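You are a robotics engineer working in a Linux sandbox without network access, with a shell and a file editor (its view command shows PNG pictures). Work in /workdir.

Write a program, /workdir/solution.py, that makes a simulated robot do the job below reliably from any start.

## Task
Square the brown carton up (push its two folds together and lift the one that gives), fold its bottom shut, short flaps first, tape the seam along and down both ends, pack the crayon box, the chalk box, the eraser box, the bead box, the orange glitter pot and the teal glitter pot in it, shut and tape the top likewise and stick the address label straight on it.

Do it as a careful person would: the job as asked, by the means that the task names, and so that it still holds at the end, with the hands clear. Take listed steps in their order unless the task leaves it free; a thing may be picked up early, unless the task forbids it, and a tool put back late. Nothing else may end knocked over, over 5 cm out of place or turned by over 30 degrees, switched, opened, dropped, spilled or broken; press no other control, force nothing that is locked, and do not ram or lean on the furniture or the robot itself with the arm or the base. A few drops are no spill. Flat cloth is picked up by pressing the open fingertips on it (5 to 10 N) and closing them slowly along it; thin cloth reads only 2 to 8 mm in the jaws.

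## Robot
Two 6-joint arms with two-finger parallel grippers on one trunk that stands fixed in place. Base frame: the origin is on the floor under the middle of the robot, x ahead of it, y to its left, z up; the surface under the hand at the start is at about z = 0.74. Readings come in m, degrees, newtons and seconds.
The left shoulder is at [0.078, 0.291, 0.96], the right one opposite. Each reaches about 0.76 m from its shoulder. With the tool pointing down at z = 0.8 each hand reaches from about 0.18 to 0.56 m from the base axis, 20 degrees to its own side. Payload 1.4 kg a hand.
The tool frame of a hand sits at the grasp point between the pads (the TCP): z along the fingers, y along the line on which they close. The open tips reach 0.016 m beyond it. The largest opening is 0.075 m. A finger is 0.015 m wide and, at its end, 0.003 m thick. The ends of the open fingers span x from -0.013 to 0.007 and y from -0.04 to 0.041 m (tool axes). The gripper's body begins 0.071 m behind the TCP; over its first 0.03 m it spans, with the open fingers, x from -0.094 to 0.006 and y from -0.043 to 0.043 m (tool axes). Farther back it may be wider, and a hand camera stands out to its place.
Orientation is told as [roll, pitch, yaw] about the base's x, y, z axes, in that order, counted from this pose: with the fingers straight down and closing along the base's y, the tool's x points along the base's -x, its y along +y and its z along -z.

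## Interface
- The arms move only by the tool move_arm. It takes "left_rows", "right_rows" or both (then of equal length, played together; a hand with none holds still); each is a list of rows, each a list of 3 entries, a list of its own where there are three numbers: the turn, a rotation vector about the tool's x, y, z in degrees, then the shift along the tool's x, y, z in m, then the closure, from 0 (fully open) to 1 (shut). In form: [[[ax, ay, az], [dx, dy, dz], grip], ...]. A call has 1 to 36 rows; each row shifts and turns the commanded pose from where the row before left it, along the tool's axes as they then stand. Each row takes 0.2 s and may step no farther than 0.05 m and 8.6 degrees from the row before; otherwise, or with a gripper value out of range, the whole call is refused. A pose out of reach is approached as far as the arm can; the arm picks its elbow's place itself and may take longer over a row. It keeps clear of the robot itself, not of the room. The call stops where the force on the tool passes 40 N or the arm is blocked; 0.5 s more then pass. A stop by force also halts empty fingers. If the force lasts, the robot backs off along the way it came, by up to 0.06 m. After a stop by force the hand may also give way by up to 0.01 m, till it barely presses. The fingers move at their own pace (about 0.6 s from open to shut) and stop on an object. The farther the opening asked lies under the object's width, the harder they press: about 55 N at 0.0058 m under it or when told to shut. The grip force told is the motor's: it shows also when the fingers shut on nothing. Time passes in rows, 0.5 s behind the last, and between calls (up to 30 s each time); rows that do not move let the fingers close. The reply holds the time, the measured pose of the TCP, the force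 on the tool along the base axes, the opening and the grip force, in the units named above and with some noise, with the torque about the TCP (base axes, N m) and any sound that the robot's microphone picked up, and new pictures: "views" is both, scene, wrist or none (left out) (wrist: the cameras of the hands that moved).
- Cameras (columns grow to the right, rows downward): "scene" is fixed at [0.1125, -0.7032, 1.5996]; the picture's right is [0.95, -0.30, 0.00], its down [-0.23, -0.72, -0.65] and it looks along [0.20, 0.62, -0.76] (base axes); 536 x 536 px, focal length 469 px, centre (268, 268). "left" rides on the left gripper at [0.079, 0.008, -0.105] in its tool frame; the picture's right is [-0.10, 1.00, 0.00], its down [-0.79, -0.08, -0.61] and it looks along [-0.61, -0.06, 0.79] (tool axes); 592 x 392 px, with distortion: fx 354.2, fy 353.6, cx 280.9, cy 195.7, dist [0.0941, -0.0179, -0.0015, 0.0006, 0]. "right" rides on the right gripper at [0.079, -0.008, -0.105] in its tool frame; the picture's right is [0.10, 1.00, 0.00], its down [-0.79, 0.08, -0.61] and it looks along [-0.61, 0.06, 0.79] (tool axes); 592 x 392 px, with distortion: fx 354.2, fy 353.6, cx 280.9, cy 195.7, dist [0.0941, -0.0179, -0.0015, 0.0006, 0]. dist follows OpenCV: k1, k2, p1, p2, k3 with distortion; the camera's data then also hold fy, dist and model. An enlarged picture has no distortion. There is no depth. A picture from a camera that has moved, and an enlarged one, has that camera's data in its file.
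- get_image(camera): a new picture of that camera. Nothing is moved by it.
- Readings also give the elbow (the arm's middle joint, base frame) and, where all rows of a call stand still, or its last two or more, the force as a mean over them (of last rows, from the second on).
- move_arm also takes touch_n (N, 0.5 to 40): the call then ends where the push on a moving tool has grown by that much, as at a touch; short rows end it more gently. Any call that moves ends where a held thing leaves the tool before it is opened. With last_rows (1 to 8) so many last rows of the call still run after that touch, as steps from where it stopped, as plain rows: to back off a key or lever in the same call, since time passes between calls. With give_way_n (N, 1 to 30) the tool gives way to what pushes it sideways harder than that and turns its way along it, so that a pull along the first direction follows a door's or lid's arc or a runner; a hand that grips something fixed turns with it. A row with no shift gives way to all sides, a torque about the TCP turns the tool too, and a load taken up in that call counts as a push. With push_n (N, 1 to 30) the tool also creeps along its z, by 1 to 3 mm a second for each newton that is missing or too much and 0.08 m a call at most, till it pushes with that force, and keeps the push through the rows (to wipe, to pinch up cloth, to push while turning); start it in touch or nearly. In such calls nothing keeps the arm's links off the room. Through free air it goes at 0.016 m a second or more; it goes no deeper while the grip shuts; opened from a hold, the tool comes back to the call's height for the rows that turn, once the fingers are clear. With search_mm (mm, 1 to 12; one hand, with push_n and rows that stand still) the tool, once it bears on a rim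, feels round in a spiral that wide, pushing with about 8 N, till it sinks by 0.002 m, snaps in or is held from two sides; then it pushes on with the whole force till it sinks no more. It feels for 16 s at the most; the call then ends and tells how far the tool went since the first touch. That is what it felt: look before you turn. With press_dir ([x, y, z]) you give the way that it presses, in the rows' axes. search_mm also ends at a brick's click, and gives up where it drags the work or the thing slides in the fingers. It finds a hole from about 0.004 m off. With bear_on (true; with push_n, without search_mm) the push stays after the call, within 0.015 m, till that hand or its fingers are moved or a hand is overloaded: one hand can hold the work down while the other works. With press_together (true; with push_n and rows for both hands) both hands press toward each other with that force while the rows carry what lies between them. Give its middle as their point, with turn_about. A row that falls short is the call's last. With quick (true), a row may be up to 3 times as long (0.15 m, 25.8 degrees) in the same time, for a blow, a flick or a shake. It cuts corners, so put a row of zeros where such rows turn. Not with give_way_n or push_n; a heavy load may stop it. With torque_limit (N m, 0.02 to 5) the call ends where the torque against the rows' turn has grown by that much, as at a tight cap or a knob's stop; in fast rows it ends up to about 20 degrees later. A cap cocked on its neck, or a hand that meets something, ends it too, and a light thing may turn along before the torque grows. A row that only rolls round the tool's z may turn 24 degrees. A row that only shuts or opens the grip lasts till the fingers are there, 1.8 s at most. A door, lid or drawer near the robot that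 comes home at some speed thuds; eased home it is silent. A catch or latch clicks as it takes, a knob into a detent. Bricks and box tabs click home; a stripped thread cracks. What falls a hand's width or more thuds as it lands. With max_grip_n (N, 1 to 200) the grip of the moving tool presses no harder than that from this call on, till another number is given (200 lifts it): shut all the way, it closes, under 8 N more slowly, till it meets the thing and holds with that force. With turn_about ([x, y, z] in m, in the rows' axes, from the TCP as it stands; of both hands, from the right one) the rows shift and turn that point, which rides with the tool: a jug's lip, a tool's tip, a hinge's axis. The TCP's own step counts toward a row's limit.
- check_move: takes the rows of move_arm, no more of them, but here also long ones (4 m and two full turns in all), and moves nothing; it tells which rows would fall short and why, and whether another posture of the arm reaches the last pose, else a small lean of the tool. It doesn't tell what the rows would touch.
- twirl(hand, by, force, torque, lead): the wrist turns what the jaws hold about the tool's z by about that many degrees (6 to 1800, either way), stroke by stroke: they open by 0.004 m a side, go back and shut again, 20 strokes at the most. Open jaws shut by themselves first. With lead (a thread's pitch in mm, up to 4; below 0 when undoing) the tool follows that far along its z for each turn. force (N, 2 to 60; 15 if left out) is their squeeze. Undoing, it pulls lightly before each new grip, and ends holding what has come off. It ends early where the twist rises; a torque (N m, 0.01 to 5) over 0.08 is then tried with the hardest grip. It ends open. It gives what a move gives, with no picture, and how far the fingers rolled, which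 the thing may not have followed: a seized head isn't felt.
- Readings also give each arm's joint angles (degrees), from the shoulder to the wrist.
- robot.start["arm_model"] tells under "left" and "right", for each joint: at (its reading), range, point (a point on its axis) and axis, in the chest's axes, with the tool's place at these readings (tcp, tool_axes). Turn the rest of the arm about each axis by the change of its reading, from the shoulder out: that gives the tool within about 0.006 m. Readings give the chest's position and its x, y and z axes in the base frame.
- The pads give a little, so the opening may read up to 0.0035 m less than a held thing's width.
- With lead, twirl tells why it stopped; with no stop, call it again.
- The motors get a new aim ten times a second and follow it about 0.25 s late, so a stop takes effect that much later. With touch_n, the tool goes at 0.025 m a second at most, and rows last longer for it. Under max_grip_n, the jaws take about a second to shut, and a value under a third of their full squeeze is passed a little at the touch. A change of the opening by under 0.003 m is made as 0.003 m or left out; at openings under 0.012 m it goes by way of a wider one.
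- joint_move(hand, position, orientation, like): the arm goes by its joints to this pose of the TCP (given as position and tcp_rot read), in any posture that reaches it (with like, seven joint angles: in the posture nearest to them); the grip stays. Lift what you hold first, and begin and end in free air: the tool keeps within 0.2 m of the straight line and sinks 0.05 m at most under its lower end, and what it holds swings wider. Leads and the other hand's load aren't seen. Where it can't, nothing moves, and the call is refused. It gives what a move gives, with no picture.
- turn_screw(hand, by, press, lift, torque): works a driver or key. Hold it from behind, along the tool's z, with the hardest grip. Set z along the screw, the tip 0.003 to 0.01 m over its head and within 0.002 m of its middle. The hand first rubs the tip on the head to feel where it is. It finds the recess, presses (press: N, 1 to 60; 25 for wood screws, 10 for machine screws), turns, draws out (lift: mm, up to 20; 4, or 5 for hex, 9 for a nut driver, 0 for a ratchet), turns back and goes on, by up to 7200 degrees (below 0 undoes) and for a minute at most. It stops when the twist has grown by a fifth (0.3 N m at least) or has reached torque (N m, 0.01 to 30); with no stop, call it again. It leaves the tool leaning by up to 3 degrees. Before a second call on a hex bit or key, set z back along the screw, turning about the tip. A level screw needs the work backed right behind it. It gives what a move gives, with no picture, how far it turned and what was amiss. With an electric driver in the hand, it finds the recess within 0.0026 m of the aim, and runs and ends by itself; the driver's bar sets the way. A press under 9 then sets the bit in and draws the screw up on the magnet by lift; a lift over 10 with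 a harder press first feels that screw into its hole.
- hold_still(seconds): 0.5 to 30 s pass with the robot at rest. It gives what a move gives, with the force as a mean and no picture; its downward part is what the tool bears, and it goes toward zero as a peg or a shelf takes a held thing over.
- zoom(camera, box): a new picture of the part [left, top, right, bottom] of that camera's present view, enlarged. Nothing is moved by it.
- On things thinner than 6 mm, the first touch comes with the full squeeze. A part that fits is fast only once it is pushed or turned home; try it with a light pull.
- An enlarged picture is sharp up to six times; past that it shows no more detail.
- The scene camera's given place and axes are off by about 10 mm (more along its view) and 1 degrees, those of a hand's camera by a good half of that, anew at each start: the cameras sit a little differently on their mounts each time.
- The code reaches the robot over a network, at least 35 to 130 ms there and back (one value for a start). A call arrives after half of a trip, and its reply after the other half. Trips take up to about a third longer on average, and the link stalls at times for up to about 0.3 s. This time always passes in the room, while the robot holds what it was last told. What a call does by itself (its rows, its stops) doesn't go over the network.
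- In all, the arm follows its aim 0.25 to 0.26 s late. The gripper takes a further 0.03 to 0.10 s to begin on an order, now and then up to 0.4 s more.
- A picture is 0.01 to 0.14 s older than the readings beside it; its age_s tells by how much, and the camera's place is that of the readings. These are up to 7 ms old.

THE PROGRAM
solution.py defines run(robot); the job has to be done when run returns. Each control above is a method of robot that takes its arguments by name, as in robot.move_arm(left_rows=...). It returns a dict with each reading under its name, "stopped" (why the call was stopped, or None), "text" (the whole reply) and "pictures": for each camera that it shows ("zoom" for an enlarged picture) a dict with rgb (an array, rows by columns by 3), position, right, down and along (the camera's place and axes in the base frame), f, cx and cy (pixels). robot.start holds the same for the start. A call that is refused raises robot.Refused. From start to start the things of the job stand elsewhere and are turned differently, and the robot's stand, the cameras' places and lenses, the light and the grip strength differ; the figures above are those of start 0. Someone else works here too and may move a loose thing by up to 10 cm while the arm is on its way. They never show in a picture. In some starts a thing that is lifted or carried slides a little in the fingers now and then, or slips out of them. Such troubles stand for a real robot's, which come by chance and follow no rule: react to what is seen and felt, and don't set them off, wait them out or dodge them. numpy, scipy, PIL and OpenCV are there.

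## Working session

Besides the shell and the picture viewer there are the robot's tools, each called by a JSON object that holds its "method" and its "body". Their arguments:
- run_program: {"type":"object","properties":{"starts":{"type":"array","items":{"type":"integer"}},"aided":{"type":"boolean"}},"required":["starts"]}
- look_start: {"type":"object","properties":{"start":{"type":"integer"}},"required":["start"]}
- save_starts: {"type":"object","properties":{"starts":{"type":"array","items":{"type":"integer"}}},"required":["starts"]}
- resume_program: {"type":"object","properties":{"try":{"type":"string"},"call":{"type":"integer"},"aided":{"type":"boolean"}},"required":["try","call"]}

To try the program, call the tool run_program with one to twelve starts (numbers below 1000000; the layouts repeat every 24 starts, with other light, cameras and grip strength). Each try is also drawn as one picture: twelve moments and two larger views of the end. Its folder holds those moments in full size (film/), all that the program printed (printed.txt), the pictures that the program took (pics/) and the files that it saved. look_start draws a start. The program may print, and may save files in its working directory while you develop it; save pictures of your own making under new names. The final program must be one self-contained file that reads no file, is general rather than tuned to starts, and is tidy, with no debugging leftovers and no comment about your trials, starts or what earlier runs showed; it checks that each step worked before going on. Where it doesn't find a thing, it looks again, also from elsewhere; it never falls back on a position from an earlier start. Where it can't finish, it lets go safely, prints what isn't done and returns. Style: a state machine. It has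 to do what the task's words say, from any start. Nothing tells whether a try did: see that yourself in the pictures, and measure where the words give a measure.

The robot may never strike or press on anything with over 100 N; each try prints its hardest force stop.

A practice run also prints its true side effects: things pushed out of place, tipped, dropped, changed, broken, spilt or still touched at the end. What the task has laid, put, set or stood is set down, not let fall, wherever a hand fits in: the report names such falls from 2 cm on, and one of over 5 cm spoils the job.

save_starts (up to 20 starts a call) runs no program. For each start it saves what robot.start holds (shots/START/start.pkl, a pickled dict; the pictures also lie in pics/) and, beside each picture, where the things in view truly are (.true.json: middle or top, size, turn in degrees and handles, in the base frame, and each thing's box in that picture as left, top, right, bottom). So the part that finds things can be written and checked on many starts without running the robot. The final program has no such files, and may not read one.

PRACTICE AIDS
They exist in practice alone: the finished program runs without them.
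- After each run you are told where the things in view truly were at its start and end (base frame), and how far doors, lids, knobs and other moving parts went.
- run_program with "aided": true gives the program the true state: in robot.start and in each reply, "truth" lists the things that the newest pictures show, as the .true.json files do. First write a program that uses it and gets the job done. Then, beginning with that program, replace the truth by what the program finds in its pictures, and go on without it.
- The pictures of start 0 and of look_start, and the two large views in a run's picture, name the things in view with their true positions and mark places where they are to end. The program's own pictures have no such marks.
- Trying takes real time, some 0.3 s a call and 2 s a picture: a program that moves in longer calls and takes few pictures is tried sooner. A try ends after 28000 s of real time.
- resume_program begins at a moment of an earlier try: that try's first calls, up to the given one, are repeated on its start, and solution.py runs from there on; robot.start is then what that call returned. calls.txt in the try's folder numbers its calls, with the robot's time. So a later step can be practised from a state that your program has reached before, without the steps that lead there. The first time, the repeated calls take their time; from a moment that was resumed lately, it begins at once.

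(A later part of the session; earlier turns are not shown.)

{"method": "run_program", "body": {"starts": [0,1,2,3,4,5,6,7,8,9,10,11], "aided": true}}

```text
start 0: the program ran to its end; ended at 9 s after 10 calls; force stops 0; side effects: none; picture: runs/090_start0/film.png
truly, at the start (base frame, m): crayon box middle [0.272, 0.198, 0.75], turned -115.0 degrees; brown carton inside top [0.337, -0.084, 0.818], turned 14.0 degrees; chalk box middle [0.277, 0.436, 0.752], turned -82.0 degrees; eraser box middle [0.384, 0.414, 0.754], turned -60.0 degrees; bead box middle [0.553, 0.399, 0.755], turned 106.0 degrees; orange glitter pot middle [0.448, 0.275, 0.761], turned -117.0 degrees; teal glitter pot middle [0.443, 0.186, 0.761], turned -160.0 degrees; address label middle [0.406, -0.489, 0.815], turned -103.0 degrees; brown carton left wall middle [0.298, -0.053, 0.748], turned to 2.0 degrees (shut 90.0, open 0.0); brown carton left top flap middle [0.279, 0.024, 0.748], turned to 0.0 degrees (shut 90.0, open 0.0); brown carton left bottom flap middle [0.318, -0.13, 0.748], turned to 0.0 degrees (shut 90.0, open 0.0); brown carton front top flap middle [0.307, 0.036, 0.742], turned to 0.0 degrees (shut 90.0, open 0.0); brown carton front bottom flap middle [0.348, -0.127, 0.742], turned to 0.0 degrees (shut 90.0, open 0.0); brown carton back wall middle [0.473, -0.009, 0.751], turned to 178.0 degrees (shut 90.0, open 0.0); brown carton back top flap middle [0.452, 0.073, 0.751], turned to 0.0 degrees (shut 90.0, open 0.0); red tape gun middle [0.344, -0.275, 0.769], turned 9.0 degrees
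truly, at the end (base frame, m): crayon box middle [0.272, 0.198, 0.75], turned -115.0 degrees; brown carton inside top [0.337, -0.084, 0.818], turned 14.0 degrees; chalk box middle [0.277, 0.436, 0.752], turned -82.0 degrees; eraser box middle [0.384, 0.414, 0.754], turned -60.0 degrees; bead box middle [0.553, 0.399, 0.755], turned 106.0 degrees; orange glitter pot middle [0.448, 0.275, 0.761], turned -117.0 degrees; teal glitter pot middle [0.443, 0.186, 0.761], turned -160.0 degrees; address label middle [0.406, -0.489, 0.815], turned -103.0 degrees; label feeder middle [0.431, -0.495, 0.777], turned -103.0 degrees; red tape gun middle [0.344, -0.275, 0.769], turned 9.0 degrees
truly, parts that move: brown carton left wall turns from 90 (shut) to 0 (open) degrees: 2 at the start, 2 to 2 on the way, 2 at the end; brown carton left top flap turns from 90 (shut) to 0 (open) degrees: 0 at the start, 0 to 0 on the way, 0 at the end; brown carton left bottom flap turns from 90 (shut) to 0 (open) degrees: 0 at the start, 0 to 0 on the way, 0 at the end; brown carton front top flap turns from 90 (shut) to 0 (open) degrees: 0 at the start, 0 to 0 on the way, 0 at the end; brown carton front bottom flap turns from 90 (shut) to 0 (open) degrees: 0 at the start, 0 to 0 on the way, 0 at the end; brown carton back wall turns from 90 (shut) to 0 (open) degrees: 178 at the start, 178 to 178 on the way, 178 at the end; brown carton back top flap turns from 90 (shut) to 0 (open) degrees: 0 at the start, 0 to 0 on the way, 0 at the end

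start 1: the program ran to its end; ended at 8 s after 10 calls; force stops 0; side effects: none; picture: runs/090_start1/film.png
truly, at the start (base frame, m): brown carton middle [0.44, 0.002, 0.742], turned -26.0 degrees; crayon box middle [0.404, 0.368, 0.75], turned -170.0 degrees; brown carton inside top [0.423, -0.033, 0.818], turned -26.0 degrees; chalk box middle [0.745, 0.254, 0.752], turned -130.0 degrees; eraser box middle [0.515, 0.347, 0.754], turned -71.0 degrees; bead box middle [0.466, 0.203, 0.755], turned 23.0 degrees; orange glitter pot middle [0.365, 0.236, 0.761], turned -97.0 degrees; teal glitter pot middle [0.307, 0.358, 0.761], turned 37.0 degrees; address label middle [0.484, -0.483, 0.815], turned -86.0 degrees; brown carton left bottom flap middle [0.378, -0.056, 0.748], turned to 0.0 degrees (shut 90.0, open 0.0); brown carton front bottom flap middle [0.403, -0.073, 0.742], turned to 0.0 degrees (shut 90.0, open 0.0); brown carton left wall middle [0.413, 0.016, 0.748], turned to 2.0 degrees (shut 90.0, open 0.0); brown carton left top flap middle [0.448, 0.087, 0.748], turned to 0.0 degrees (shut 90.0, open 0.0); brown carton back bottom flap middle [0.538, -0.139, 0.751], turned to 0.0 degrees (shut 90.0, open 0.0); red tape gun middle [0.483, -0.25, 0.769], turned -2.0 degrees; brown carton front top flap middle [0.477, 0.078, 0.742], turned to 0.0 degrees (shut 90.0, open 0.0)
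truly, at the end (base frame, m): brown carton middle [0.44, 0.002, 0.742], turned -26.0 degrees; crayon box middle [0.404, 0.368, 0.75], turned -170.0 degrees; brown carton inside top [0.423, -0.033, 0.818], turned -26.0 degrees; chalk box middle [0.745, 0.254, 0.752], turned -130.0 degrees; eraser box middle [0.515, 0.347, 0.754], turned -71.0 degrees; bead box middle [0.466, 0.203, 0.755], turned 23.0 degrees; orange glitter pot middle [0.365, 0.236, 0.761], turned -97.0 degrees; teal glitter pot middle [0.307, 0.358, 0.761], turned 37.0 degrees; address label middle [0.484, -0.483, 0.815], turned -86.0 degrees; label feeder middle [0.51, -0.481, 0.777], turned -86.0 degrees; red tape gun middle [0.483, -0.25, 0.769], turned -2.0 degrees
truly, parts that move: brown carton left bottom flap turns from 90 (shut) to 0 (open) degrees: 0 at the start, 0 to 0 on the way, 0 at the end; brown carton front bottom flap turns from 90 (shut) to 0 (open) degrees: 0 at the start, 0 to 0 on the way, 0 at the end; brown carton left wall turns from 90 (shut) to 0 (open) degrees: 2 at the start, 2 to 2 on the way, 2 at the end; brown carton left top flap turns from 90 (shut) to 0 (open) degrees: 0 at the start, 0 to 0 on the way, 0 at the end; brown carton back bottom flap turns from 90 (shut) to 0 (open) degrees: 0 at the start, 0 to 0 on the way, 0 at the end; brown carton front top flap turns from 90 (shut) to 0 (open) degrees: 0 at the start, 0 to 0 on the way, 0 at the end

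start 2: the program ran to its end; ended at 7 s after 10 calls; force stops 0; side effects: none; picture: runs/090_start2/film.png
truly, at the start (base frame, m): brown carton middle [0.333, 0.212, 0.742], turned -61.0 degrees; crayon box middle [0.295, 0.417, 0.75], turned -59.0 degrees; brown carton inside top [0.299, 0.193, 0.818], turned -61.0 degrees; chalk box middle [0.506, 0.414, 0.752], turned 155.0 degrees; eraser box middle [0.546, 0.533, 0.754], turned 162.0 degrees; bead box middle [0.392, 0.407, 0.755], turned -84.0 degrees; orange glitter pot middle [0.451, 0.524, 0.761], turned 104.0 degrees; teal glitter pot middle [0.529, 0.222, 0.761], turned -93.0 degrees; address label middle [0.281, -0.347, 0.815], turned -81.0 degrees; brown carton back bottom flap middle [0.332, 0.04, 0.751], turned to 0.0 degrees (shut 90.0, open 0.0); brown carton left top flap middle [0.389, 0.277, 0.748], turned to 0.0 degrees (shut 90.0, open 0.0); brown carton left wall middle [0.319, 0.238, 0.748], turned to 2.0 degrees (shut 90.0, open 0.0); brown carton front top flap middle [0.407, 0.252, 0.742], turned to 0.0 degrees (shut 90.0, open 0.0); brown carton back wall middle [0.405, 0.08, 0.751], turned to 178.0 degrees (shut 90.0, open 0.0); brown carton front bottom flap middle [0.26, 0.172, 0.742], turned to 0.0 degrees (shut 90.0, open 0.0); brown carton left bottom flap middle [0.249, 0.2, 0.748], turned to 0.0 degrees (shut 90.0, open 0.0)
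truly, at the end (base frame, m): brown carton middle [0.333, 0.212, 0.742], turned -61.0 degrees; crayon box middle [0.295, 0.417, 0.75], turned -59.0 degrees; brown carton inside top [0.299, 0.193, 0.818], turned -61.0 degrees; chalk box middle [0.506, 0.414, 0.752], turned 155.0 degrees; eraser box middle [0.546, 0.533, 0.754], turned 162.0 degrees; bead box middle [0.392, 0.407, 0.755], turned -84.0 degrees; orange glitter pot middle [0.451, 0.524, 0.761], turned 104.0 degrees; teal glitter pot middle [0.529, 0.222, 0.761], turned -93.0 degrees; address label middle [0.281, -0.347, 0.815], turned -81.0 degrees; label feeder middle [0.306, -0.343, 0.777], turned -81.0 degrees; brown carton left top flap middle [0.389, 0.277, 0.748], turned to 0.0 degrees (shut 90.0, open 0.0); brown carton left wall middle [0.319, 0.238, 0.748], turned to 2.0 degrees (shut 90.0, open 0.0); brown carton front top flap middle [0.407, 0.252, 0.742], turned to 0.0 degrees (shut 90.0, open 0.0); brown carton left bottom flap middle [0.249, 0.2, 0.748], turned to 0.0 degrees (shut 90.0, open 0.0); brown carton front bottom flap middle [0.26, 0.172, 0.742], turned to 0.0 degrees (shut 90.0, open 0.0)
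truly, parts that move: brown carton back bottom flap turns from 90 (shut) to 0 (open) degrees: 0 at the start, 0 to 0 on the way, 0 at the end; brown carton left top flap turns from 90 (shut) to 0 (open) degrees: 0 at the start, 0 to 0 on the way, 0 at the end; brown carton left wall turns from 90 (shut) to 0 (open) degrees: 2 at the start, 2 to 2 on the way, 2 at the end; brown carton front top flap turns from 90 (shut) to 0 (open) degrees: 0 at the start, 0 to 0 on the way, 0 at the end; brown carton back wall turns from 90 (shut) to 0 (open) degrees: 178 at the start, 178 to 178 on the way, 178 at the end; brown carton front bottom flap turns from 90 (shut) to 0 (open) degrees: 0 at the start, 0 to 0 on the way, 0 at the end; brown carton left bottom flap turns from 90 (shut) to 0 (open) degrees: 0 at the start, 0 to 0 on the way, 0 at the end; brown carton back top flap turns from 90 (shut) to 0 (open) degrees: 0 at the start, 0 to 0 on the way, 0 at the end

start 3: the program ran to its end; ended at 8 s after 10 calls; force stops 0; side effects: none; picture: runs/090_start3/film.png
truly, at the start (base frame, m): brown carton middle [0.416, 0.185, 0.742], turned -70.0 degrees; crayon box middle [0.687, 0.099, 0.75], turned -153.0 degrees; brown carton inside top [0.379, 0.172, 0.818], turned -70.0 degrees; chalk box middle [0.492, 0.379, 0.752], turned 105.0 degrees; eraser box middle [0.6, 0.267, 0.754], turned -89.0 degrees; bead box middle [0.58, 0.488, 0.755], turned -28.0 degrees; orange glitter pot middle [0.698, 0.299, 0.761], turned 99.0 degrees; teal glitter pot middle [0.648, 0.37, 0.761], turned 71.0 degrees; address label middle [0.546, -0.38, 0.815], turned -65.0 degrees; brown carton back bottom flap middle [0.389, 0.016, 0.751], turned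 to 0.0 degrees (shut 90.0, open 0.0); brown carton left bottom flap middle [0.331, 0.186, 0.748], turned to 0.0 degrees (shut 90.0, open 0.0); brown carton left wall middle [0.406, 0.214, 0.748], turned to 2.0 degrees (shut 90.0, open 0.0); brown carton right bottom flap middle [0.403, -0.011, 0.744], turned to -0.0 degrees (shut 90.0, open 0.0); brown carton front bottom flap middle [0.337, 0.156, 0.742], turned to 0.0 degrees (shut 90.0, open 0.0); brown carton left top flap middle [0.481, 0.241, 0.748], turned to 0.0 degrees (shut 90.0, open 0.0); brown carton back wall middle [0.468, 0.045, 0.751], turned to 178.0 degrees (shut 90.0, open 0.0)
truly, at the end (base frame, m): brown carton middle [0.416, 0.185, 0.742], turned -70.0 degrees; crayon box middle [0.687, 0.099, 0.75], turned -153.0 degrees; brown carton inside top [0.379, 0.172, 0.818], turned -70.0 degrees; chalk box middle [0.492, 0.379, 0.752], turned 105.0 degrees; eraser box middle [0.6, 0.267, 0.754], turned -89.0 degrees; bead box middle [0.58, 0.488, 0.755], turned -28.0 degrees; orange glitter pot middle [0.698, 0.299, 0.761], turned 99.0 degrees; teal glitter pot middle [0.648, 0.37, 0.761], turned 71.0 degrees; address label middle [0.546, -0.38, 0.815], turned -65.0 degrees; label feeder middle [0.57, -0.369, 0.777], turned -65.0 degrees; brown carton left bottom flap middle [0.331, 0.186, 0.748], turned to 0.0 degrees (shut 90.0, open 0.0); brown carton left wall middle [0.406, 0.214, 0.748], turned to 2.0 degrees (shut 90.0, open 0.0)
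truly, parts that move: brown carton back bottom flap turns from 90 (shut) to 0 (open) degrees: 0 at the start, 0 to 0 on the way, 0 at the end; brown carton left bottom flap turns from 90 (shut) to 0 (open) degrees: 0 at the start, 0 to 0 on the way, 0 at the end; brown carton left wall turns from 90 (shut) to 0 (open) degrees: 2 at the start, 2 to 2 on the way, 2 at the end; brown carton right bottom flap turns from 90 (shut) to 0 (open) degrees: -0 at the start, -0 to -0 on the way, -0 at the end; brown carton front bottom flap turns from 90 (shut) to 0 (open) degrees: 0 at the start, 0 to 0 on the way, 0 at the end; brown carton left top flap turns from 90 (shut) to 0 (open) degrees: 0 at the start, 0 to 0 on the way, 0 at the end; brown carton back wall turns from 90 (shut) to 0 (open) degrees: 178 at the start, 178 to 178 on the way, 178 at the end; brown carton back top flap turns from 90 (shut) to 0 (open) degrees: 0 at the start, 0 to 0 on the way, 0 at the end

start 4: the program ran to its end; ended at 9 s after 10 calls; force stops 0; side effects: none; picture: runs/090_start4/film.png
truly, at the start (base frame, m): brown carton middle [0.461, 0.031, 0.742], turned -108.0 degrees; crayon box middle [0.526, 0.485, 0.75], turned -61.0 degrees; brown carton inside top [0.423, 0.043, 0.818], turned -108.0 degrees; chalk box middle [0.666, 0.34, 0.752], turned -46.0 degrees; eraser box middle [0.505, 0.237, 0.754], turned -136.0 degrees; bead box middle [0.605, 0.2, 0.755], turned 74.0 degrees; orange glitter pot middle [0.409, 0.222, 0.761], turned -4.0 degrees; teal glitter pot middle [0.52, 0.334, 0.761], turned 72.0 degrees; address label middle [0.372, -0.466, 0.815], turned -71.0 degrees; brown carton back bottom flap middle [0.335, -0.086, 0.751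], turned to 0.0 degrees (shut 90.0, open 0.0); brown carton front bottom flap middle [0.381, 0.057, 0.742], turned to 0.0 degrees (shut 90.0, open 0.0); brown carton left bottom flap middle [0.394, 0.084, 0.748], turned to 0.0 degrees (shut 90.0, open 0.0); brown carton back wall middle [0.415, -0.112, 0.751], turned to 178.0 degrees (shut 90.0, open 0.0); brown carton left wall middle [0.47, 0.059, 0.748], turned to 2.0 degrees (shut 90.0, open 0.0); brown carton back top flap middle [0.495, -0.138, 0.751], turned to 0.0 degrees (shut 90.0, open 0.0); brown carton front top flap middle [0.541, 0.005, 0.742], turned to 0.0 degrees (shut 90.0, open 0.0)
truly, at the end (base frame, m): brown carton middle [0.461, 0.031, 0.742], turned -108.0 degrees; crayon box middle [0.526, 0.485, 0.75], turned -61.0 degrees; brown carton inside top [0.423, 0.043, 0.818], turned -108.0 degrees; chalk box middle [0.666, 0.34, 0.752], turned -46.0 degrees; eraser box middle [0.505, 0.237, 0.754], turned -136.0 degrees; bead box middle [0.605, 0.2, 0.755], turned 74.0 degrees; orange glitter pot middle [0.409, 0.222, 0.761], turned -4.0 degrees; teal glitter pot middle [0.52, 0.334, 0.761], turned 72.0 degrees; address label middle [0.372, -0.466, 0.815], turned -71.0 degrees; label feeder middle [0.396, -0.457, 0.777], turned -71.0 degrees
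truly, parts that move: brown carton back bottom flap turns from 90 (shut) to 0 (open) degrees: 0 at the start, 0 to 0 on the way, 0 at the end; brown carton front bottom flap turns from 90 (shut) to 0 (open) degrees: 0 at the start, 0 to 0 on the way, 0 at the end; brown carton left bottom flap turns from 90 (shut) to 0 (open) degrees: 0 at the start, 0 to 0 on the way, 0 at the end; brown carton back wall turns from 90 (shut) to 0 (open) degrees: 178 at the start, 178 to 178 on the way, 178 at the end; brown carton left wall turns from 90 (shut) to 0 (open) degrees: 2 at the start, 2 to 2 on the way, 2 at the end; brown carton back top flap turns from 90 (shut) to 0 (open) degrees: 0 at the start, 0 to 0 on the way, 0 at the end; brown carton front top flap turns from 90 (shut) to 0 (open) degrees: 0 at the start, 0 to 0 on the way, 0 at the end

start 5: the program ran to its end; ended at 8 s after 10 calls; force stops 0; side effects: none; picture: runs/090_start5/film.png
truly, at the start (base frame, m): brown carton middle [0.463, 0.15, 0.742], turned -110.0 degrees; crayon box middle [0.489, 0.375, 0.75], turned 166.0 degrees; brown carton inside top [0.425, 0.164, 0.818], turned -110.0 degrees; chalk box middle [0.501, 0.574, 0.752], turned 168.0 degrees; eraser box middle [0.637, 0.462, 0.754], turned 22.0 degrees; bead box middle [0.387, 0.498, 0.755], turned 129.0 degrees; orange glitter pot middle [0.613, 0.331, 0.761], turned 131.0 degrees; teal glitter pot middle [0.723, 0.272, 0.761], turned 57.0 degrees; address label middle [0.466, -0.358, 0.815], turned -74.0 degrees; brown carton back bottom flap middle [0.333, 0.038, 0.751], turned to 0.0 degrees (shut 90.0, open 0.0); brown carton back wall middle [0.412, 0.009, 0.751], turned to 178.0 degrees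 (shut 90.0, open 0.0); brown carton front bottom flap middle [0.384, 0.179, 0.742], turned to 0.0 degrees (shut 90.0, open 0.0); brown carton left bottom flap middle [0.398, 0.206, 0.748], turned to 0.0 degrees (shut 90.0, open 0.0); brown carton back top flap middle [0.491, -0.019, 0.751], turned to 0.0 degrees (shut 90.0, open 0.0); brown carton left wall middle [0.473, 0.179, 0.748], turned to 2.0 degrees (shut 90.0, open 0.0); brown carton front top flap middle [0.541, 0.122, 0.742], turned to 0.0 degrees (shut 90.0, open 0.0)
truly, at the end (base frame, m): brown carton middle [0.463, 0.15, 0.742], turned -110.0 degrees; crayon box middle [0.489, 0.375, 0.75], turned 166.0 degrees; brown carton inside top [0.425, 0.164, 0.818], turned -110.0 degrees; chalk box middle [0.501, 0.574, 0.752], turned 168.0 degrees; eraser box middle [0.637, 0.462, 0.754], turned 22.0 degrees; bead box middle [0.387, 0.498, 0.755], turned 129.0 degrees; orange glitter pot middle [0.613, 0.331, 0.761], turned 131.0 degrees; teal glitter pot middle [0.723, 0.272, 0.761], turned 57.0 degrees; address label middle [0.466, -0.358, 0.815], turned -74.0 degrees; label feeder middle [0.491, -0.35, 0.777], turned -74.0 degrees; brown carton left bottom flap middle [0.398, 0.206, 0.748], turned to 0.0 degrees (shut 90.0, open 0.0)
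truly, parts that move: brown carton back bottom flap turns from 90 (shut) to 0 (open) degrees: 0 at the start, 0 to 0 on the way, 0 at the end; brown carton back wall turns from 90 (shut) to 0 (open) degrees: 178 at the start, 178 to 178 on the way, 178 at the end; brown carton front bottom flap turns from 90 (shut) to 0 (open) degrees: 0 at the start, 0 to 0 on the way, 0 at the end; brown carton left bottom flap turns from 90 (shut) to 0 (open) degrees: 0 at the start, 0 to 0 on the way, 0 at the end; brown carton back top flap turns from 90 (shut) to 0 (open) degrees: 0 at the start, 0 to 0 on the way, 0 at the end; brown carton left wall turns from 90 (shut) to 0 (open) degrees: 2 at the start, 2 to 2 on the way, 2 at the end; brown carton front top flap turns from 90 (shut) to 0 (open) degrees: 0 at the start, 0 to 0 on the way, 0 at the end

start 6: the program ran to its end; ended at 9 s after 10 calls; force stops 0; side effects: none; picture: runs/090_start6/film.png
truly, at the start (base frame, m): brown carton middle [0.4, 0.12, 0.742], turned -90.0 degrees; crayon box middle [0.315, 0.31, 0.75], turned -4.0 degrees; brown carton inside top [0.36, 0.12, 0.818], turned -90.0 degrees; chalk box middle [0.52, 0.449, 0.752], turned -116.0 degrees; eraser box middle [0.616, 0.301, 0.754], turned 153.0 degrees; bead box middle [0.433, 0.464, 0.755], turned 103.0 degrees; orange glitter pot middle [0.578, 0.014, 0.761], turned -41.0 degrees; teal glitter pot middle [0.522, 0.315, 0.761], turned 156.0 degrees; address label middle [0.375, -0.375, 0.815], turned -90.0 degrees; brown carton back bottom flap middle [0.316, -0.03, 0.751], turned to 0.0 degrees (shut 90.0, open 0.0); brown carton back wall middle [0.4, -0.03, 0.751], turned to 178.0 degrees (shut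 90.0, open 0.0); brown carton front bottom flap middle [0.316, 0.12, 0.742], turned to 0.0 degrees (shut 90.0, open 0.0); brown carton left bottom flap middle [0.32, 0.15, 0.748], turned to 0.0 degrees (shut 90.0, open 0.0); brown carton left wall middle [0.4, 0.15, 0.748], turned to 2.0 degrees (shut 90.0, open 0.0); brown carton back top flap middle [0.484, -0.03, 0.751], turned to 0.0 degrees (shut 90.0, open 0.0); brown carton front top flap middle [0.484, 0.12, 0.742], turned to 0.0 degrees (shut 90.0, open 0.0)
truly, at the end (base frame, m): brown carton middle [0.4, 0.12, 0.742], turned -90.0 degrees; crayon box middle [0.315, 0.31, 0.75], turned -4.0 degrees; brown carton inside top [0.36, 0.12, 0.818], turned -90.0 degrees; chalk box middle [0.52, 0.449, 0.752], turned -116.0 degrees; eraser box middle [0.616, 0.301, 0.754], turned 153.0 degrees; bead box middle [0.433, 0.464, 0.755], turned 103.0 degrees; orange glitter pot middle [0.578, 0.014, 0.761], turned -41.0 degrees; teal glitter pot middle [0.522, 0.315, 0.761], turned 156.0 degrees; address label middle [0.375, -0.375, 0.815], turned -90.0 degrees; label feeder middle [0.401, -0.375, 0.777], turned -90.0 degrees; red tape gun middle [0.414, -0.236, 0.769], turned 2.0 degrees; brown carton left bottom flap middle [0.32, 0.15, 0.748], turned to 0.0 degrees (shut 90.0, open 0.0)
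truly, parts that move: brown carton back bottom flap turns from 90 (shut) to 0 (open) degrees: 0 at the start, 0 to 0 on the way, 0 at the end; brown carton back wall turns from 90 (shut) to 0 (open) degrees: 178 at the start, 178 to 178 on the way, 178 at the end; brown carton front bottom flap turns from 90 (shut) to 0 (open) degrees: 0 at the start, 0 to 0 on the way, 0 at the end; brown carton left bottom flap turns from 90 (shut) to 0 (open) degrees: 0 at the start, 0 to 0 on the way, 0 at the end; brown carton left wall turns from 90 (shut) to 0 (open) degrees: 2 at the start, 2 to 2 on the way, 2 at the end; brown carton back top flap turns from 90 (shut) to 0 (open) degrees: 0 at the start, 0 to 0 on the way, 0 at the end; brown carton front top flap turns from 90 (shut) to 0 (open) degrees: 0 at the start, 0 to 0 on the way, 0 at the end

start 7: the program ran to its end; ended at 8 s after 10 calls; force stops 0; side effects: none; picture: runs/090_start7/film.png
truly, at the start (base frame, m): brown carton middle [0.514, 0.111, 0.742], turned -87.0 degrees; crayon box middle [0.58, 0.316, 0.75], turned 96.0 degrees; brown carton inside top [0.475, 0.109, 0.819], turned -87.0 degrees; chalk box middle [0.539, 0.462, 0.752], turned -57.0 degrees; eraser box middle [0.657, 0.217, 0.754], turned -85.0 degrees; bead box middle [0.454, 0.309, 0.755], turned 95.0 degrees; orange glitter pot middle [0.365, 0.376, 0.761], turned -142.0 degrees; teal glitter pot middle [0.731, 0.396, 0.761], turned 64.0 degrees; address label middle [0.458, -0.418, 0.815], turned -70.0 degrees; brown carton left bottom flap middle [0.433, 0.137, 0.748], turned to 0.0 degrees (shut 90.0, open 0.0); brown carton back bottom flap middle [0.439, -0.043, 0.751], turned to 0.0 degrees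 (shut 90.0, open 0.0); brown carton front bottom flap middle [0.431, 0.106, 0.742], turned to 0.0 degrees (shut 90.0, open 0.0); brown carton right bottom flap middle [0.445, -0.073, 0.744], turned to -0.0 degrees (shut 90.0, open 0.0); brown carton left wall middle [0.513, 0.141, 0.748], turned to 2.0 degrees (shut 90.0, open 0.0); brown carton back wall middle [0.523, -0.039, 0.751], turned to 178.0 degrees (shut 90.0, open 0.0); brown carton left top flap middle [0.592, 0.146, 0.748], turned to 0.0 degrees (shut 90.0, open 0.0)
truly, at the end (base frame, m): brown carton middle [0.514, 0.111, 0.742], turned -87.0 degrees; crayon box middle [0.58, 0.316, 0.75], turned 96.0 degrees; brown carton inside top [0.475, 0.109, 0.819], turned -87.0 degrees; chalk box middle [0.539, 0.462, 0.752], turned -57.0 degrees; eraser box middle [0.657, 0.217, 0.754], turned -85.0 degrees; bead box middle [0.454, 0.309, 0.755], turned 95.0 degrees; orange glitter pot middle [0.365, 0.376, 0.761], turned -142.0 degrees; teal glitter pot middle [0.731, 0.396, 0.761], turned 64.0 degrees; address label middle [0.458, -0.418, 0.815], turned -70.0 degrees; label feeder middle [0.482, -0.409, 0.777], turned -70.0 degrees
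truly, parts that move: brown carton left bottom flap turns from 90 (shut) to 0 (open) degrees: 0 at the start, 0 to 0 on the way, 0 at the end; brown carton back bottom flap turns from 90 (shut) to 0 (open) degrees: 0 at the start, 0 to 0 on the way, 0 at the end; brown carton front bottom flap turns from 90 (shut) to 0 (open) degrees: 0 at the start, 0 to 0 on the way, 0 at the end; brown carton right bottom flap turns from 90 (shut) to 0 (open) degrees: -0 at the start, -0 to -0 on the way, -0 at the end; brown carton left wall turns from 90 (shut) to 0 (open) degrees: 2 at the start, 2 to 2 on the way, 2 at the end; brown carton back wall turns from 90 (shut) to 0 (open) degrees: 178 at the start, 178 to 178 on the way, 178 at the end; brown carton left top flap turns from 90 (shut) to 0 (open) degrees: 0 at the start, 0 to 0 on the way, 0 at the end

start 8: the program ran to its end; ended at 8 s after 10 calls; force stops 0; side effects: none; picture: runs/090_start8/film.png
truly, at the start (base frame, m): crayon box middle [0.407, 0.329, 0.75], turned -93.0 degrees; brown carton inside top [0.475, 0.133, 0.818], turned -102.0 degrees; chalk box middle [0.358, 0.453, 0.752], turned 54.0 degrees; eraser box middle [0.524, 0.337, 0.754], turned -59.0 degrees; bead box middle [0.617, 0.458, 0.755], turned -94.0 degrees; orange glitter pot middle [0.727, 0.28, 0.761], turned 168.0 degrees; teal glitter pot middle [0.449, 0.427, 0.761], turned -35.0 degrees; address label middle [0.516, -0.416, 0.815], turned -100.0 degrees; brown carton back bottom flap middle [0.4, -0.005, 0.751], turned to 0.0 degrees (shut 90.0, open 0.0); brown carton right bottom flap middle [0.398, -0.035, 0.744], turned to -0.0 degrees (shut 90.0, open 0.0); brown carton front bottom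 flap middle [0.431, 0.142, 0.742], turned to 0.0 degrees (shut 90.0, open 0.0); brown carton back wall middle [0.482, -0.022, 0.751], turned to 178.0 degrees (shut 90.0, open 0.0); brown carton left bottom flap middle [0.441, 0.171, 0.748], turned to 0.0 degrees (shut 90.0, open 0.0); brown carton left wall middle [0.52, 0.154, 0.748], turned to 2.0 degrees (shut 90.0, open 0.0); brown carton back top flap middle [0.564, -0.04, 0.751], turned to 0.0 degrees (shut 90.0, open 0.0); brown carton front top flap middle [0.595, 0.107, 0.742], turned to 0.0 degrees (shut 90.0, open 0.0)
truly, at the end (base frame, m): crayon box middle [0.407, 0.329, 0.75], turned -93.0 degrees; brown carton inside top [0.475, 0.133, 0.818], turned -102.0 degrees; chalk box middle [0.358, 0.453, 0.752], turned 54.0 degrees; eraser box middle [0.524, 0.337, 0.754], turned -59.0 degrees; bead box middle [0.617, 0.458, 0.755], turned -94.0 degrees; orange glitter pot middle [0.727, 0.28, 0.761], turned 168.0 degrees; teal glitter pot middle [0.449, 0.427, 0.761], turned -35.0 degrees; address label middle [0.516, -0.416, 0.815], turned -100.0 degrees; label feeder middle [0.542, -0.42, 0.777], turned -100.0 degrees
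truly, parts that move: brown carton back bottom flap turns from 90 (shut) to 0 (open) degrees: 0 at the start, 0 to 0 on the way, 0 at the end; brown carton right bottom flap turns from 90 (shut) to 0 (open) degrees: -0 at the start, -0 to -0 on the way, -0 at the end; brown carton front bottom flap turns from 90 (shut) to 0 (open) degrees: 0 at the start, 0 to 0 on the way, 0 at the end; brown carton back wall turns from 90 (shut) to 0 (open) degrees: 178 at the start, 178 to 178 on the way, 178 at the end; brown carton left bottom flap turns from 90 (shut) to 0 (open) degrees: 0 at the start, 0 to 0 on the way, 0 at the end; brown carton left wall turns from 90 (shut) to 0 (open) degrees: 2 at the start, 2 to 2 on the way, 2 at the end; brown carton back top flap turns from 90 (shut) to 0 (open) degrees: 0 at the start, 0 to 0 on the way, 0 at the end; brown carton front top flap turns from 90 (shut) to 0 (open) degrees: 0 at the start, 0 to 0 on the way, 0 at the end

start 9: the program ran to its end; ended at 9 s after 10 calls; force stops 0; side effects: none; picture: runs/090_start9/film.png
truly, at the start (base frame, m): crayon box middle [0.312, 0.285, 0.75], turned -48.0 degrees; brown carton inside top [0.435, 0.182, 0.818], turned -114.0 degrees; chalk box middle [0.359, 0.392, 0.752], turned 163.0 degrees; eraser box middle [0.479, 0.35, 0.754], turned -1.0 degrees; bead box middle [0.451, 0.453, 0.755], turned 99.0 degrees; orange glitter pot middle [0.652, 0.13, 0.761], turned -167.0 degrees; teal glitter pot middle [0.654, 0.313, 0.761], turned -139.0 degrees; address label middle [0.345, -0.392, 0.815], turned -108.0 degrees; brown carton left bottom flap middle [0.41, 0.226, 0.748], turned to 0.0 degrees (shut 90.0, open 0.0); brown carton front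 bottom flap middle [0.395, 0.2, 0.742], turned to 0.0 degrees (shut 90.0, open 0.0); brown carton right bottom flap middle [0.326, 0.033, 0.744], turned to -0.0 degrees (shut 90.0, open 0.0); brown carton back bottom flap middle [0.335, 0.062, 0.751], turned to 0.0 degrees (shut 90.0, open 0.0); brown carton right wall middle [0.399, 0.001, 0.744], turned to 2.0 degrees (shut 90.0, open 0.0); brown carton back wall middle [0.411, 0.029, 0.751], turned to 178.0 degrees (shut 90.0, open 0.0); brown carton left wall middle [0.483, 0.194, 0.748], turned to 2.0 degrees (shut 90.0, open 0.0); brown carton back top flap middle [0.488, -0.005, 0.751], turned to 0.0 degrees (shut 90.0, open 0.0)
truly, at the end (base frame, m): brown carton middle [0.471, 0.166, 0.742], turned -114.0 degrees; crayon box middle [0.312, 0.285, 0.75], turned -48.0 degrees; brown carton inside top [0.435, 0.182, 0.818], turned -114.0 degrees; chalk box middle [0.359, 0.392, 0.752], turned 163.0 degrees; eraser box middle [0.479, 0.35, 0.754], turned -1.0 degrees; bead box middle [0.451, 0.453, 0.755], turned 99.0 degrees; orange glitter pot middle [0.652, 0.13, 0.761], turned -167.0 degrees; teal glitter pot middle [0.654, 0.313, 0.761], turned -139.0 degrees; address label middle [0.345, -0.392, 0.815], turned -108.0 degrees; label feeder middle [0.37, -0.4, 0.777], turned -108.0 degrees; brown carton left bottom flap middle [0.41, 0.226, 0.748], turned to 0.0 degrees (shut 90.0, open 0.0); brown carton front bottom flap middle [0.395, 0.2, 0.742], turned to 0.0 degrees (shut 90.0, open 0.0)
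truly, parts that move: brown carton left bottom flap turns from 90 (shut) to 0 (open) degrees: 0 at the start, 0 to 0 on the way, 0 at the end; brown carton front bottom flap turns from 90 (shut) to 0 (open) degrees: 0 at the start, 0 to 0 on the way, 0 at the end; brown carton right bottom flap turns from 90 (shut) to 0 (open) degrees: -0 at the start, -0 to -0 on the way, -0 at the end; brown carton back bottom flap turns from 90 (shut) to 0 (open) degrees: 0 at the start, 0 to 0 on the way, 0 at the end; brown carton right wall turns from 90 (shut) to 0 (open) degrees: 2 at the start, 2 to 2 on the way, 2 at the end; brown carton back wall turns from 90 (shut) to 0 (open) degrees: 178 at the start, 178 to 178 on the way, 178 at the end; brown carton left wall turns from 90 (shut) to 0 (open) degrees: 2 at the start, 2 to 2 on the way, 2 at the end; brown carton back top flap turns from 90 (shut) to 0 (open) degrees: 0 at the start, 0 to 0 on the way, 0 at the end

start 10: the program ran to its end; ended at 8 s after 10 calls; force stops 0; side effects: none; picture: runs/090_start10/film.png
truly, at the start (base frame, m): brown carton middle [0.479, -0.036, 0.742], turned -124.0 degrees; crayon box middle [0.583, 0.32, 0.75], turned 55.0 degrees; brown carton inside top [0.446, -0.015, 0.818], turned -124.0 degrees; chalk box middle [0.424, 0.419, 0.752], turned -169.0 degrees; eraser box middle [0.308, 0.052, 0.754], turned 178.0 degrees; bead box middle [0.37, 0.155, 0.755], turned 73.0 degrees; orange glitter pot middle [0.582, 0.17, 0.761], turned 123.0 degrees; teal glitter pot middle [0.346, 0.318, 0.761], turned 37.0 degrees; address label middle [0.411, -0.507, 0.815], turned -78.0 degrees; brown carton back bottom flap middle [0.326, -0.115, 0.751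], turned to 0.0 degrees (shut 90.0, open 0.0); brown carton back wall middle [0.396, -0.161, 0.751], turned to 178.0 degrees (shut 90.0, open 0.0); brown carton front bottom flap middle [0.409, 0.01, 0.742], turned to 0.0 degrees (shut 90.0, open 0.0); brown carton left bottom flap middle [0.429, 0.033, 0.748], turned to 0.0 degrees (shut 90.0, open 0.0); brown carton left wall middle [0.495, -0.011, 0.748], turned to 2.0 degrees (shut 90.0, open 0.0); brown carton back top flap middle [0.466, -0.208, 0.751], turned to 0.0 degrees (shut 90.0, open 0.0); brown carton front top flap middle [0.549, -0.083, 0.742], turned to 0.0 degrees (shut 90.0, open 0.0)
truly, at the end (base frame, m): brown carton middle [0.479, -0.036, 0.742], turned -124.0 degrees; crayon box middle [0.583, 0.32, 0.75], turned 55.0 degrees; brown carton inside top [0.446, -0.015, 0.818], turned -124.0 degrees; chalk box middle [0.424, 0.419, 0.752], turned -169.0 degrees; eraser box middle [0.308, 0.052, 0.754], turned 178.0 degrees; bead box middle [0.37, 0.155, 0.755], turned 73.0 degrees; orange glitter pot middle [0.582, 0.17, 0.761], turned 123.0 degrees; teal glitter pot middle [0.346, 0.318, 0.761], turned 37.0 degrees; address label middle [0.411, -0.507, 0.815], turned -78.0 degrees; label feeder middle [0.436, -0.501, 0.777], turned -78.0 degrees; red tape gun middle [0.466, -0.331, 0.769], turned -3.0 degrees
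truly, parts that move: brown carton back bottom flap turns from 90 (shut) to 0 (open) degrees: 0 at the start, 0 to 0 on the way, 0 at the end; brown carton back wall turns from 90 (shut) to 0 (open) degrees: 178 at the start, 178 to 178 on the way, 178 at the end; brown carton front bottom flap turns from 90 (shut) to 0 (open) degrees: 0 at the start, 0 to 0 on the way, 0 at the end; brown carton left bottom flap turns from 90 (shut) to 0 (open) degrees: 0 at the start, 0 to 0 on the way, 0 at the end; brown carton left wall turns from 90 (shut) to 0 (open) degrees: 2 at the start, 2 to 2 on the way, 2 at the end; brown carton back top flap turns from 90 (shut) to 0 (open) degrees: 0 at the start, 0 to 0 on the way, 0 at the end; brown carton front top flap turns from 90 (shut) to 0 (open) degrees: 0 at the start, 0 to 0 on the way, 0 at the end; brown carton right top flap turns from 90 (shut) to 0 (open) degrees: -0 at the start, -0 to -0 on the way, -0 at the end

start 11: the program ran to its end; ended at 8 s after 10 calls; force stops 0; side effects: none; picture: runs/090_start11/film.png
truly, at the start (base frame, m): brown carton middle [0.503, 0.026, 0.742], turned -91.0 degrees; crayon box middle [0.52, 0.219, 0.75], turned -169.0 degrees; brown carton inside top [0.463, 0.026, 0.818], turned -91.0 degrees; chalk box middle [0.577, 0.345, 0.752], turned 80.0 degrees; eraser box middle [0.742, 0.299, 0.754], turned -5.0 degrees; bead box middle [0.739, 0.138, 0.755], turned -77.0 degrees; orange glitter pot middle [0.4, 0.392, 0.761], turned 123.0 degrees; teal glitter pot middle [0.654, 0.186, 0.761], turned 140.0 degrees; address label middle [0.608, -0.517, 0.815], turned -61.0 degrees; brown carton back bottom flap middle [0.416, -0.123, 0.751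], turned to 0.0 degrees (shut 90.0, open 0.0); brown carton front bottom flap middle [0.419, 0.027, 0.742], turned to 0.0 degrees (shut 90.0, open 0.0); brown carton left bottom flap middle [0.423, 0.057, 0.748], turned to 0.0 degrees (shut 90.0, open 0.0); brown carton back wall middle [0.5, -0.124, 0.751], turned to 178.0 degrees (shut 90.0, open 0.0); brown carton left wall middle [0.503, 0.056, 0.748], turned to 2.0 degrees (shut 90.0, open 0.0); brown carton back top flap middle [0.584, -0.126, 0.751], turned to 0.0 degrees (shut 90.0, open 0.0); brown carton front top flap middle [0.586, 0.024, 0.742], turned to 0.0 degrees (shut 90.0, open 0.0)
truly, at the end (base frame, m): brown carton middle [0.503, 0.026, 0.742], turned -91.0 degrees; crayon box middle [0.52, 0.219, 0.75], turned -169.0 degrees; brown carton inside top [0.463, 0.026, 0.818], turned -91.0 degrees; chalk box middle [0.577, 0.345, 0.752], turned 80.0 degrees; eraser box middle [0.742, 0.299, 0.754], turned -5.0 degrees; bead box middle [0.739, 0.138, 0.755], turned -77.0 degrees; orange glitter pot middle [0.4, 0.392, 0.761], turned 123.0 degrees; teal glitter pot middle [0.654, 0.186, 0.761], turned 140.0 degrees; address label middle [0.608, -0.517, 0.815], turned -61.0 degrees; label feeder middle [0.63, -0.505, 0.777], turned -61.0 degrees
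truly, parts that move: brown carton back bottom flap turns from 90 (shut) to 0 (open) degrees: 0 at the start, 0 to 0 on the way, 0 at the end; brown carton front bottom flap turns from 90 (shut) to 0 (open) degrees: 0 at the start, 0 to 0 on the way, 0 at the end; brown carton left bottom flap turns from 90 (shut) to 0 (open) degrees: 0 at the start, 0 to 0 on the way, 0 at the end; brown carton back wall turns from 90 (shut) to 0 (open) degrees: 178 at the start, 178 to 178 on the way, 178 at the end; brown carton left wall turns from 90 (shut) to 0 (open) degrees: 2 at the start, 2 to 2 on the way, 2 at the end; brown carton back top flap turns from 90 (shut) to 0 (open) degrees: 0 at the start, 0 to 0 on the way, 0 at the end; brown carton front top flap turns from 90 (shut) to 0 (open) degrees: 0 at the start, 0 to 0 on the way, 0 at the end
```

```bash
cd /workdir; tail -qn2 $(ls -d runs/* | tail -12 | sed 's/$/\/log.txt/') | cut -c1-220
```

```text
None
end #10 t8 wall 9
None
end #10 t7 wall 8
None
end #10 t7 wall 8
None
end #10 t7 wall 8
None
end #10 t7 wall 8
None
end #10 t7 wall 8
None
end #10 t8 wall 9
None
end #10 t7 wall 9
None
end #10 t8 wall 11
None
end #10 t7 wall 8
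None
end #10 t7 wall 8
None
end #10 t9 wall 10
```

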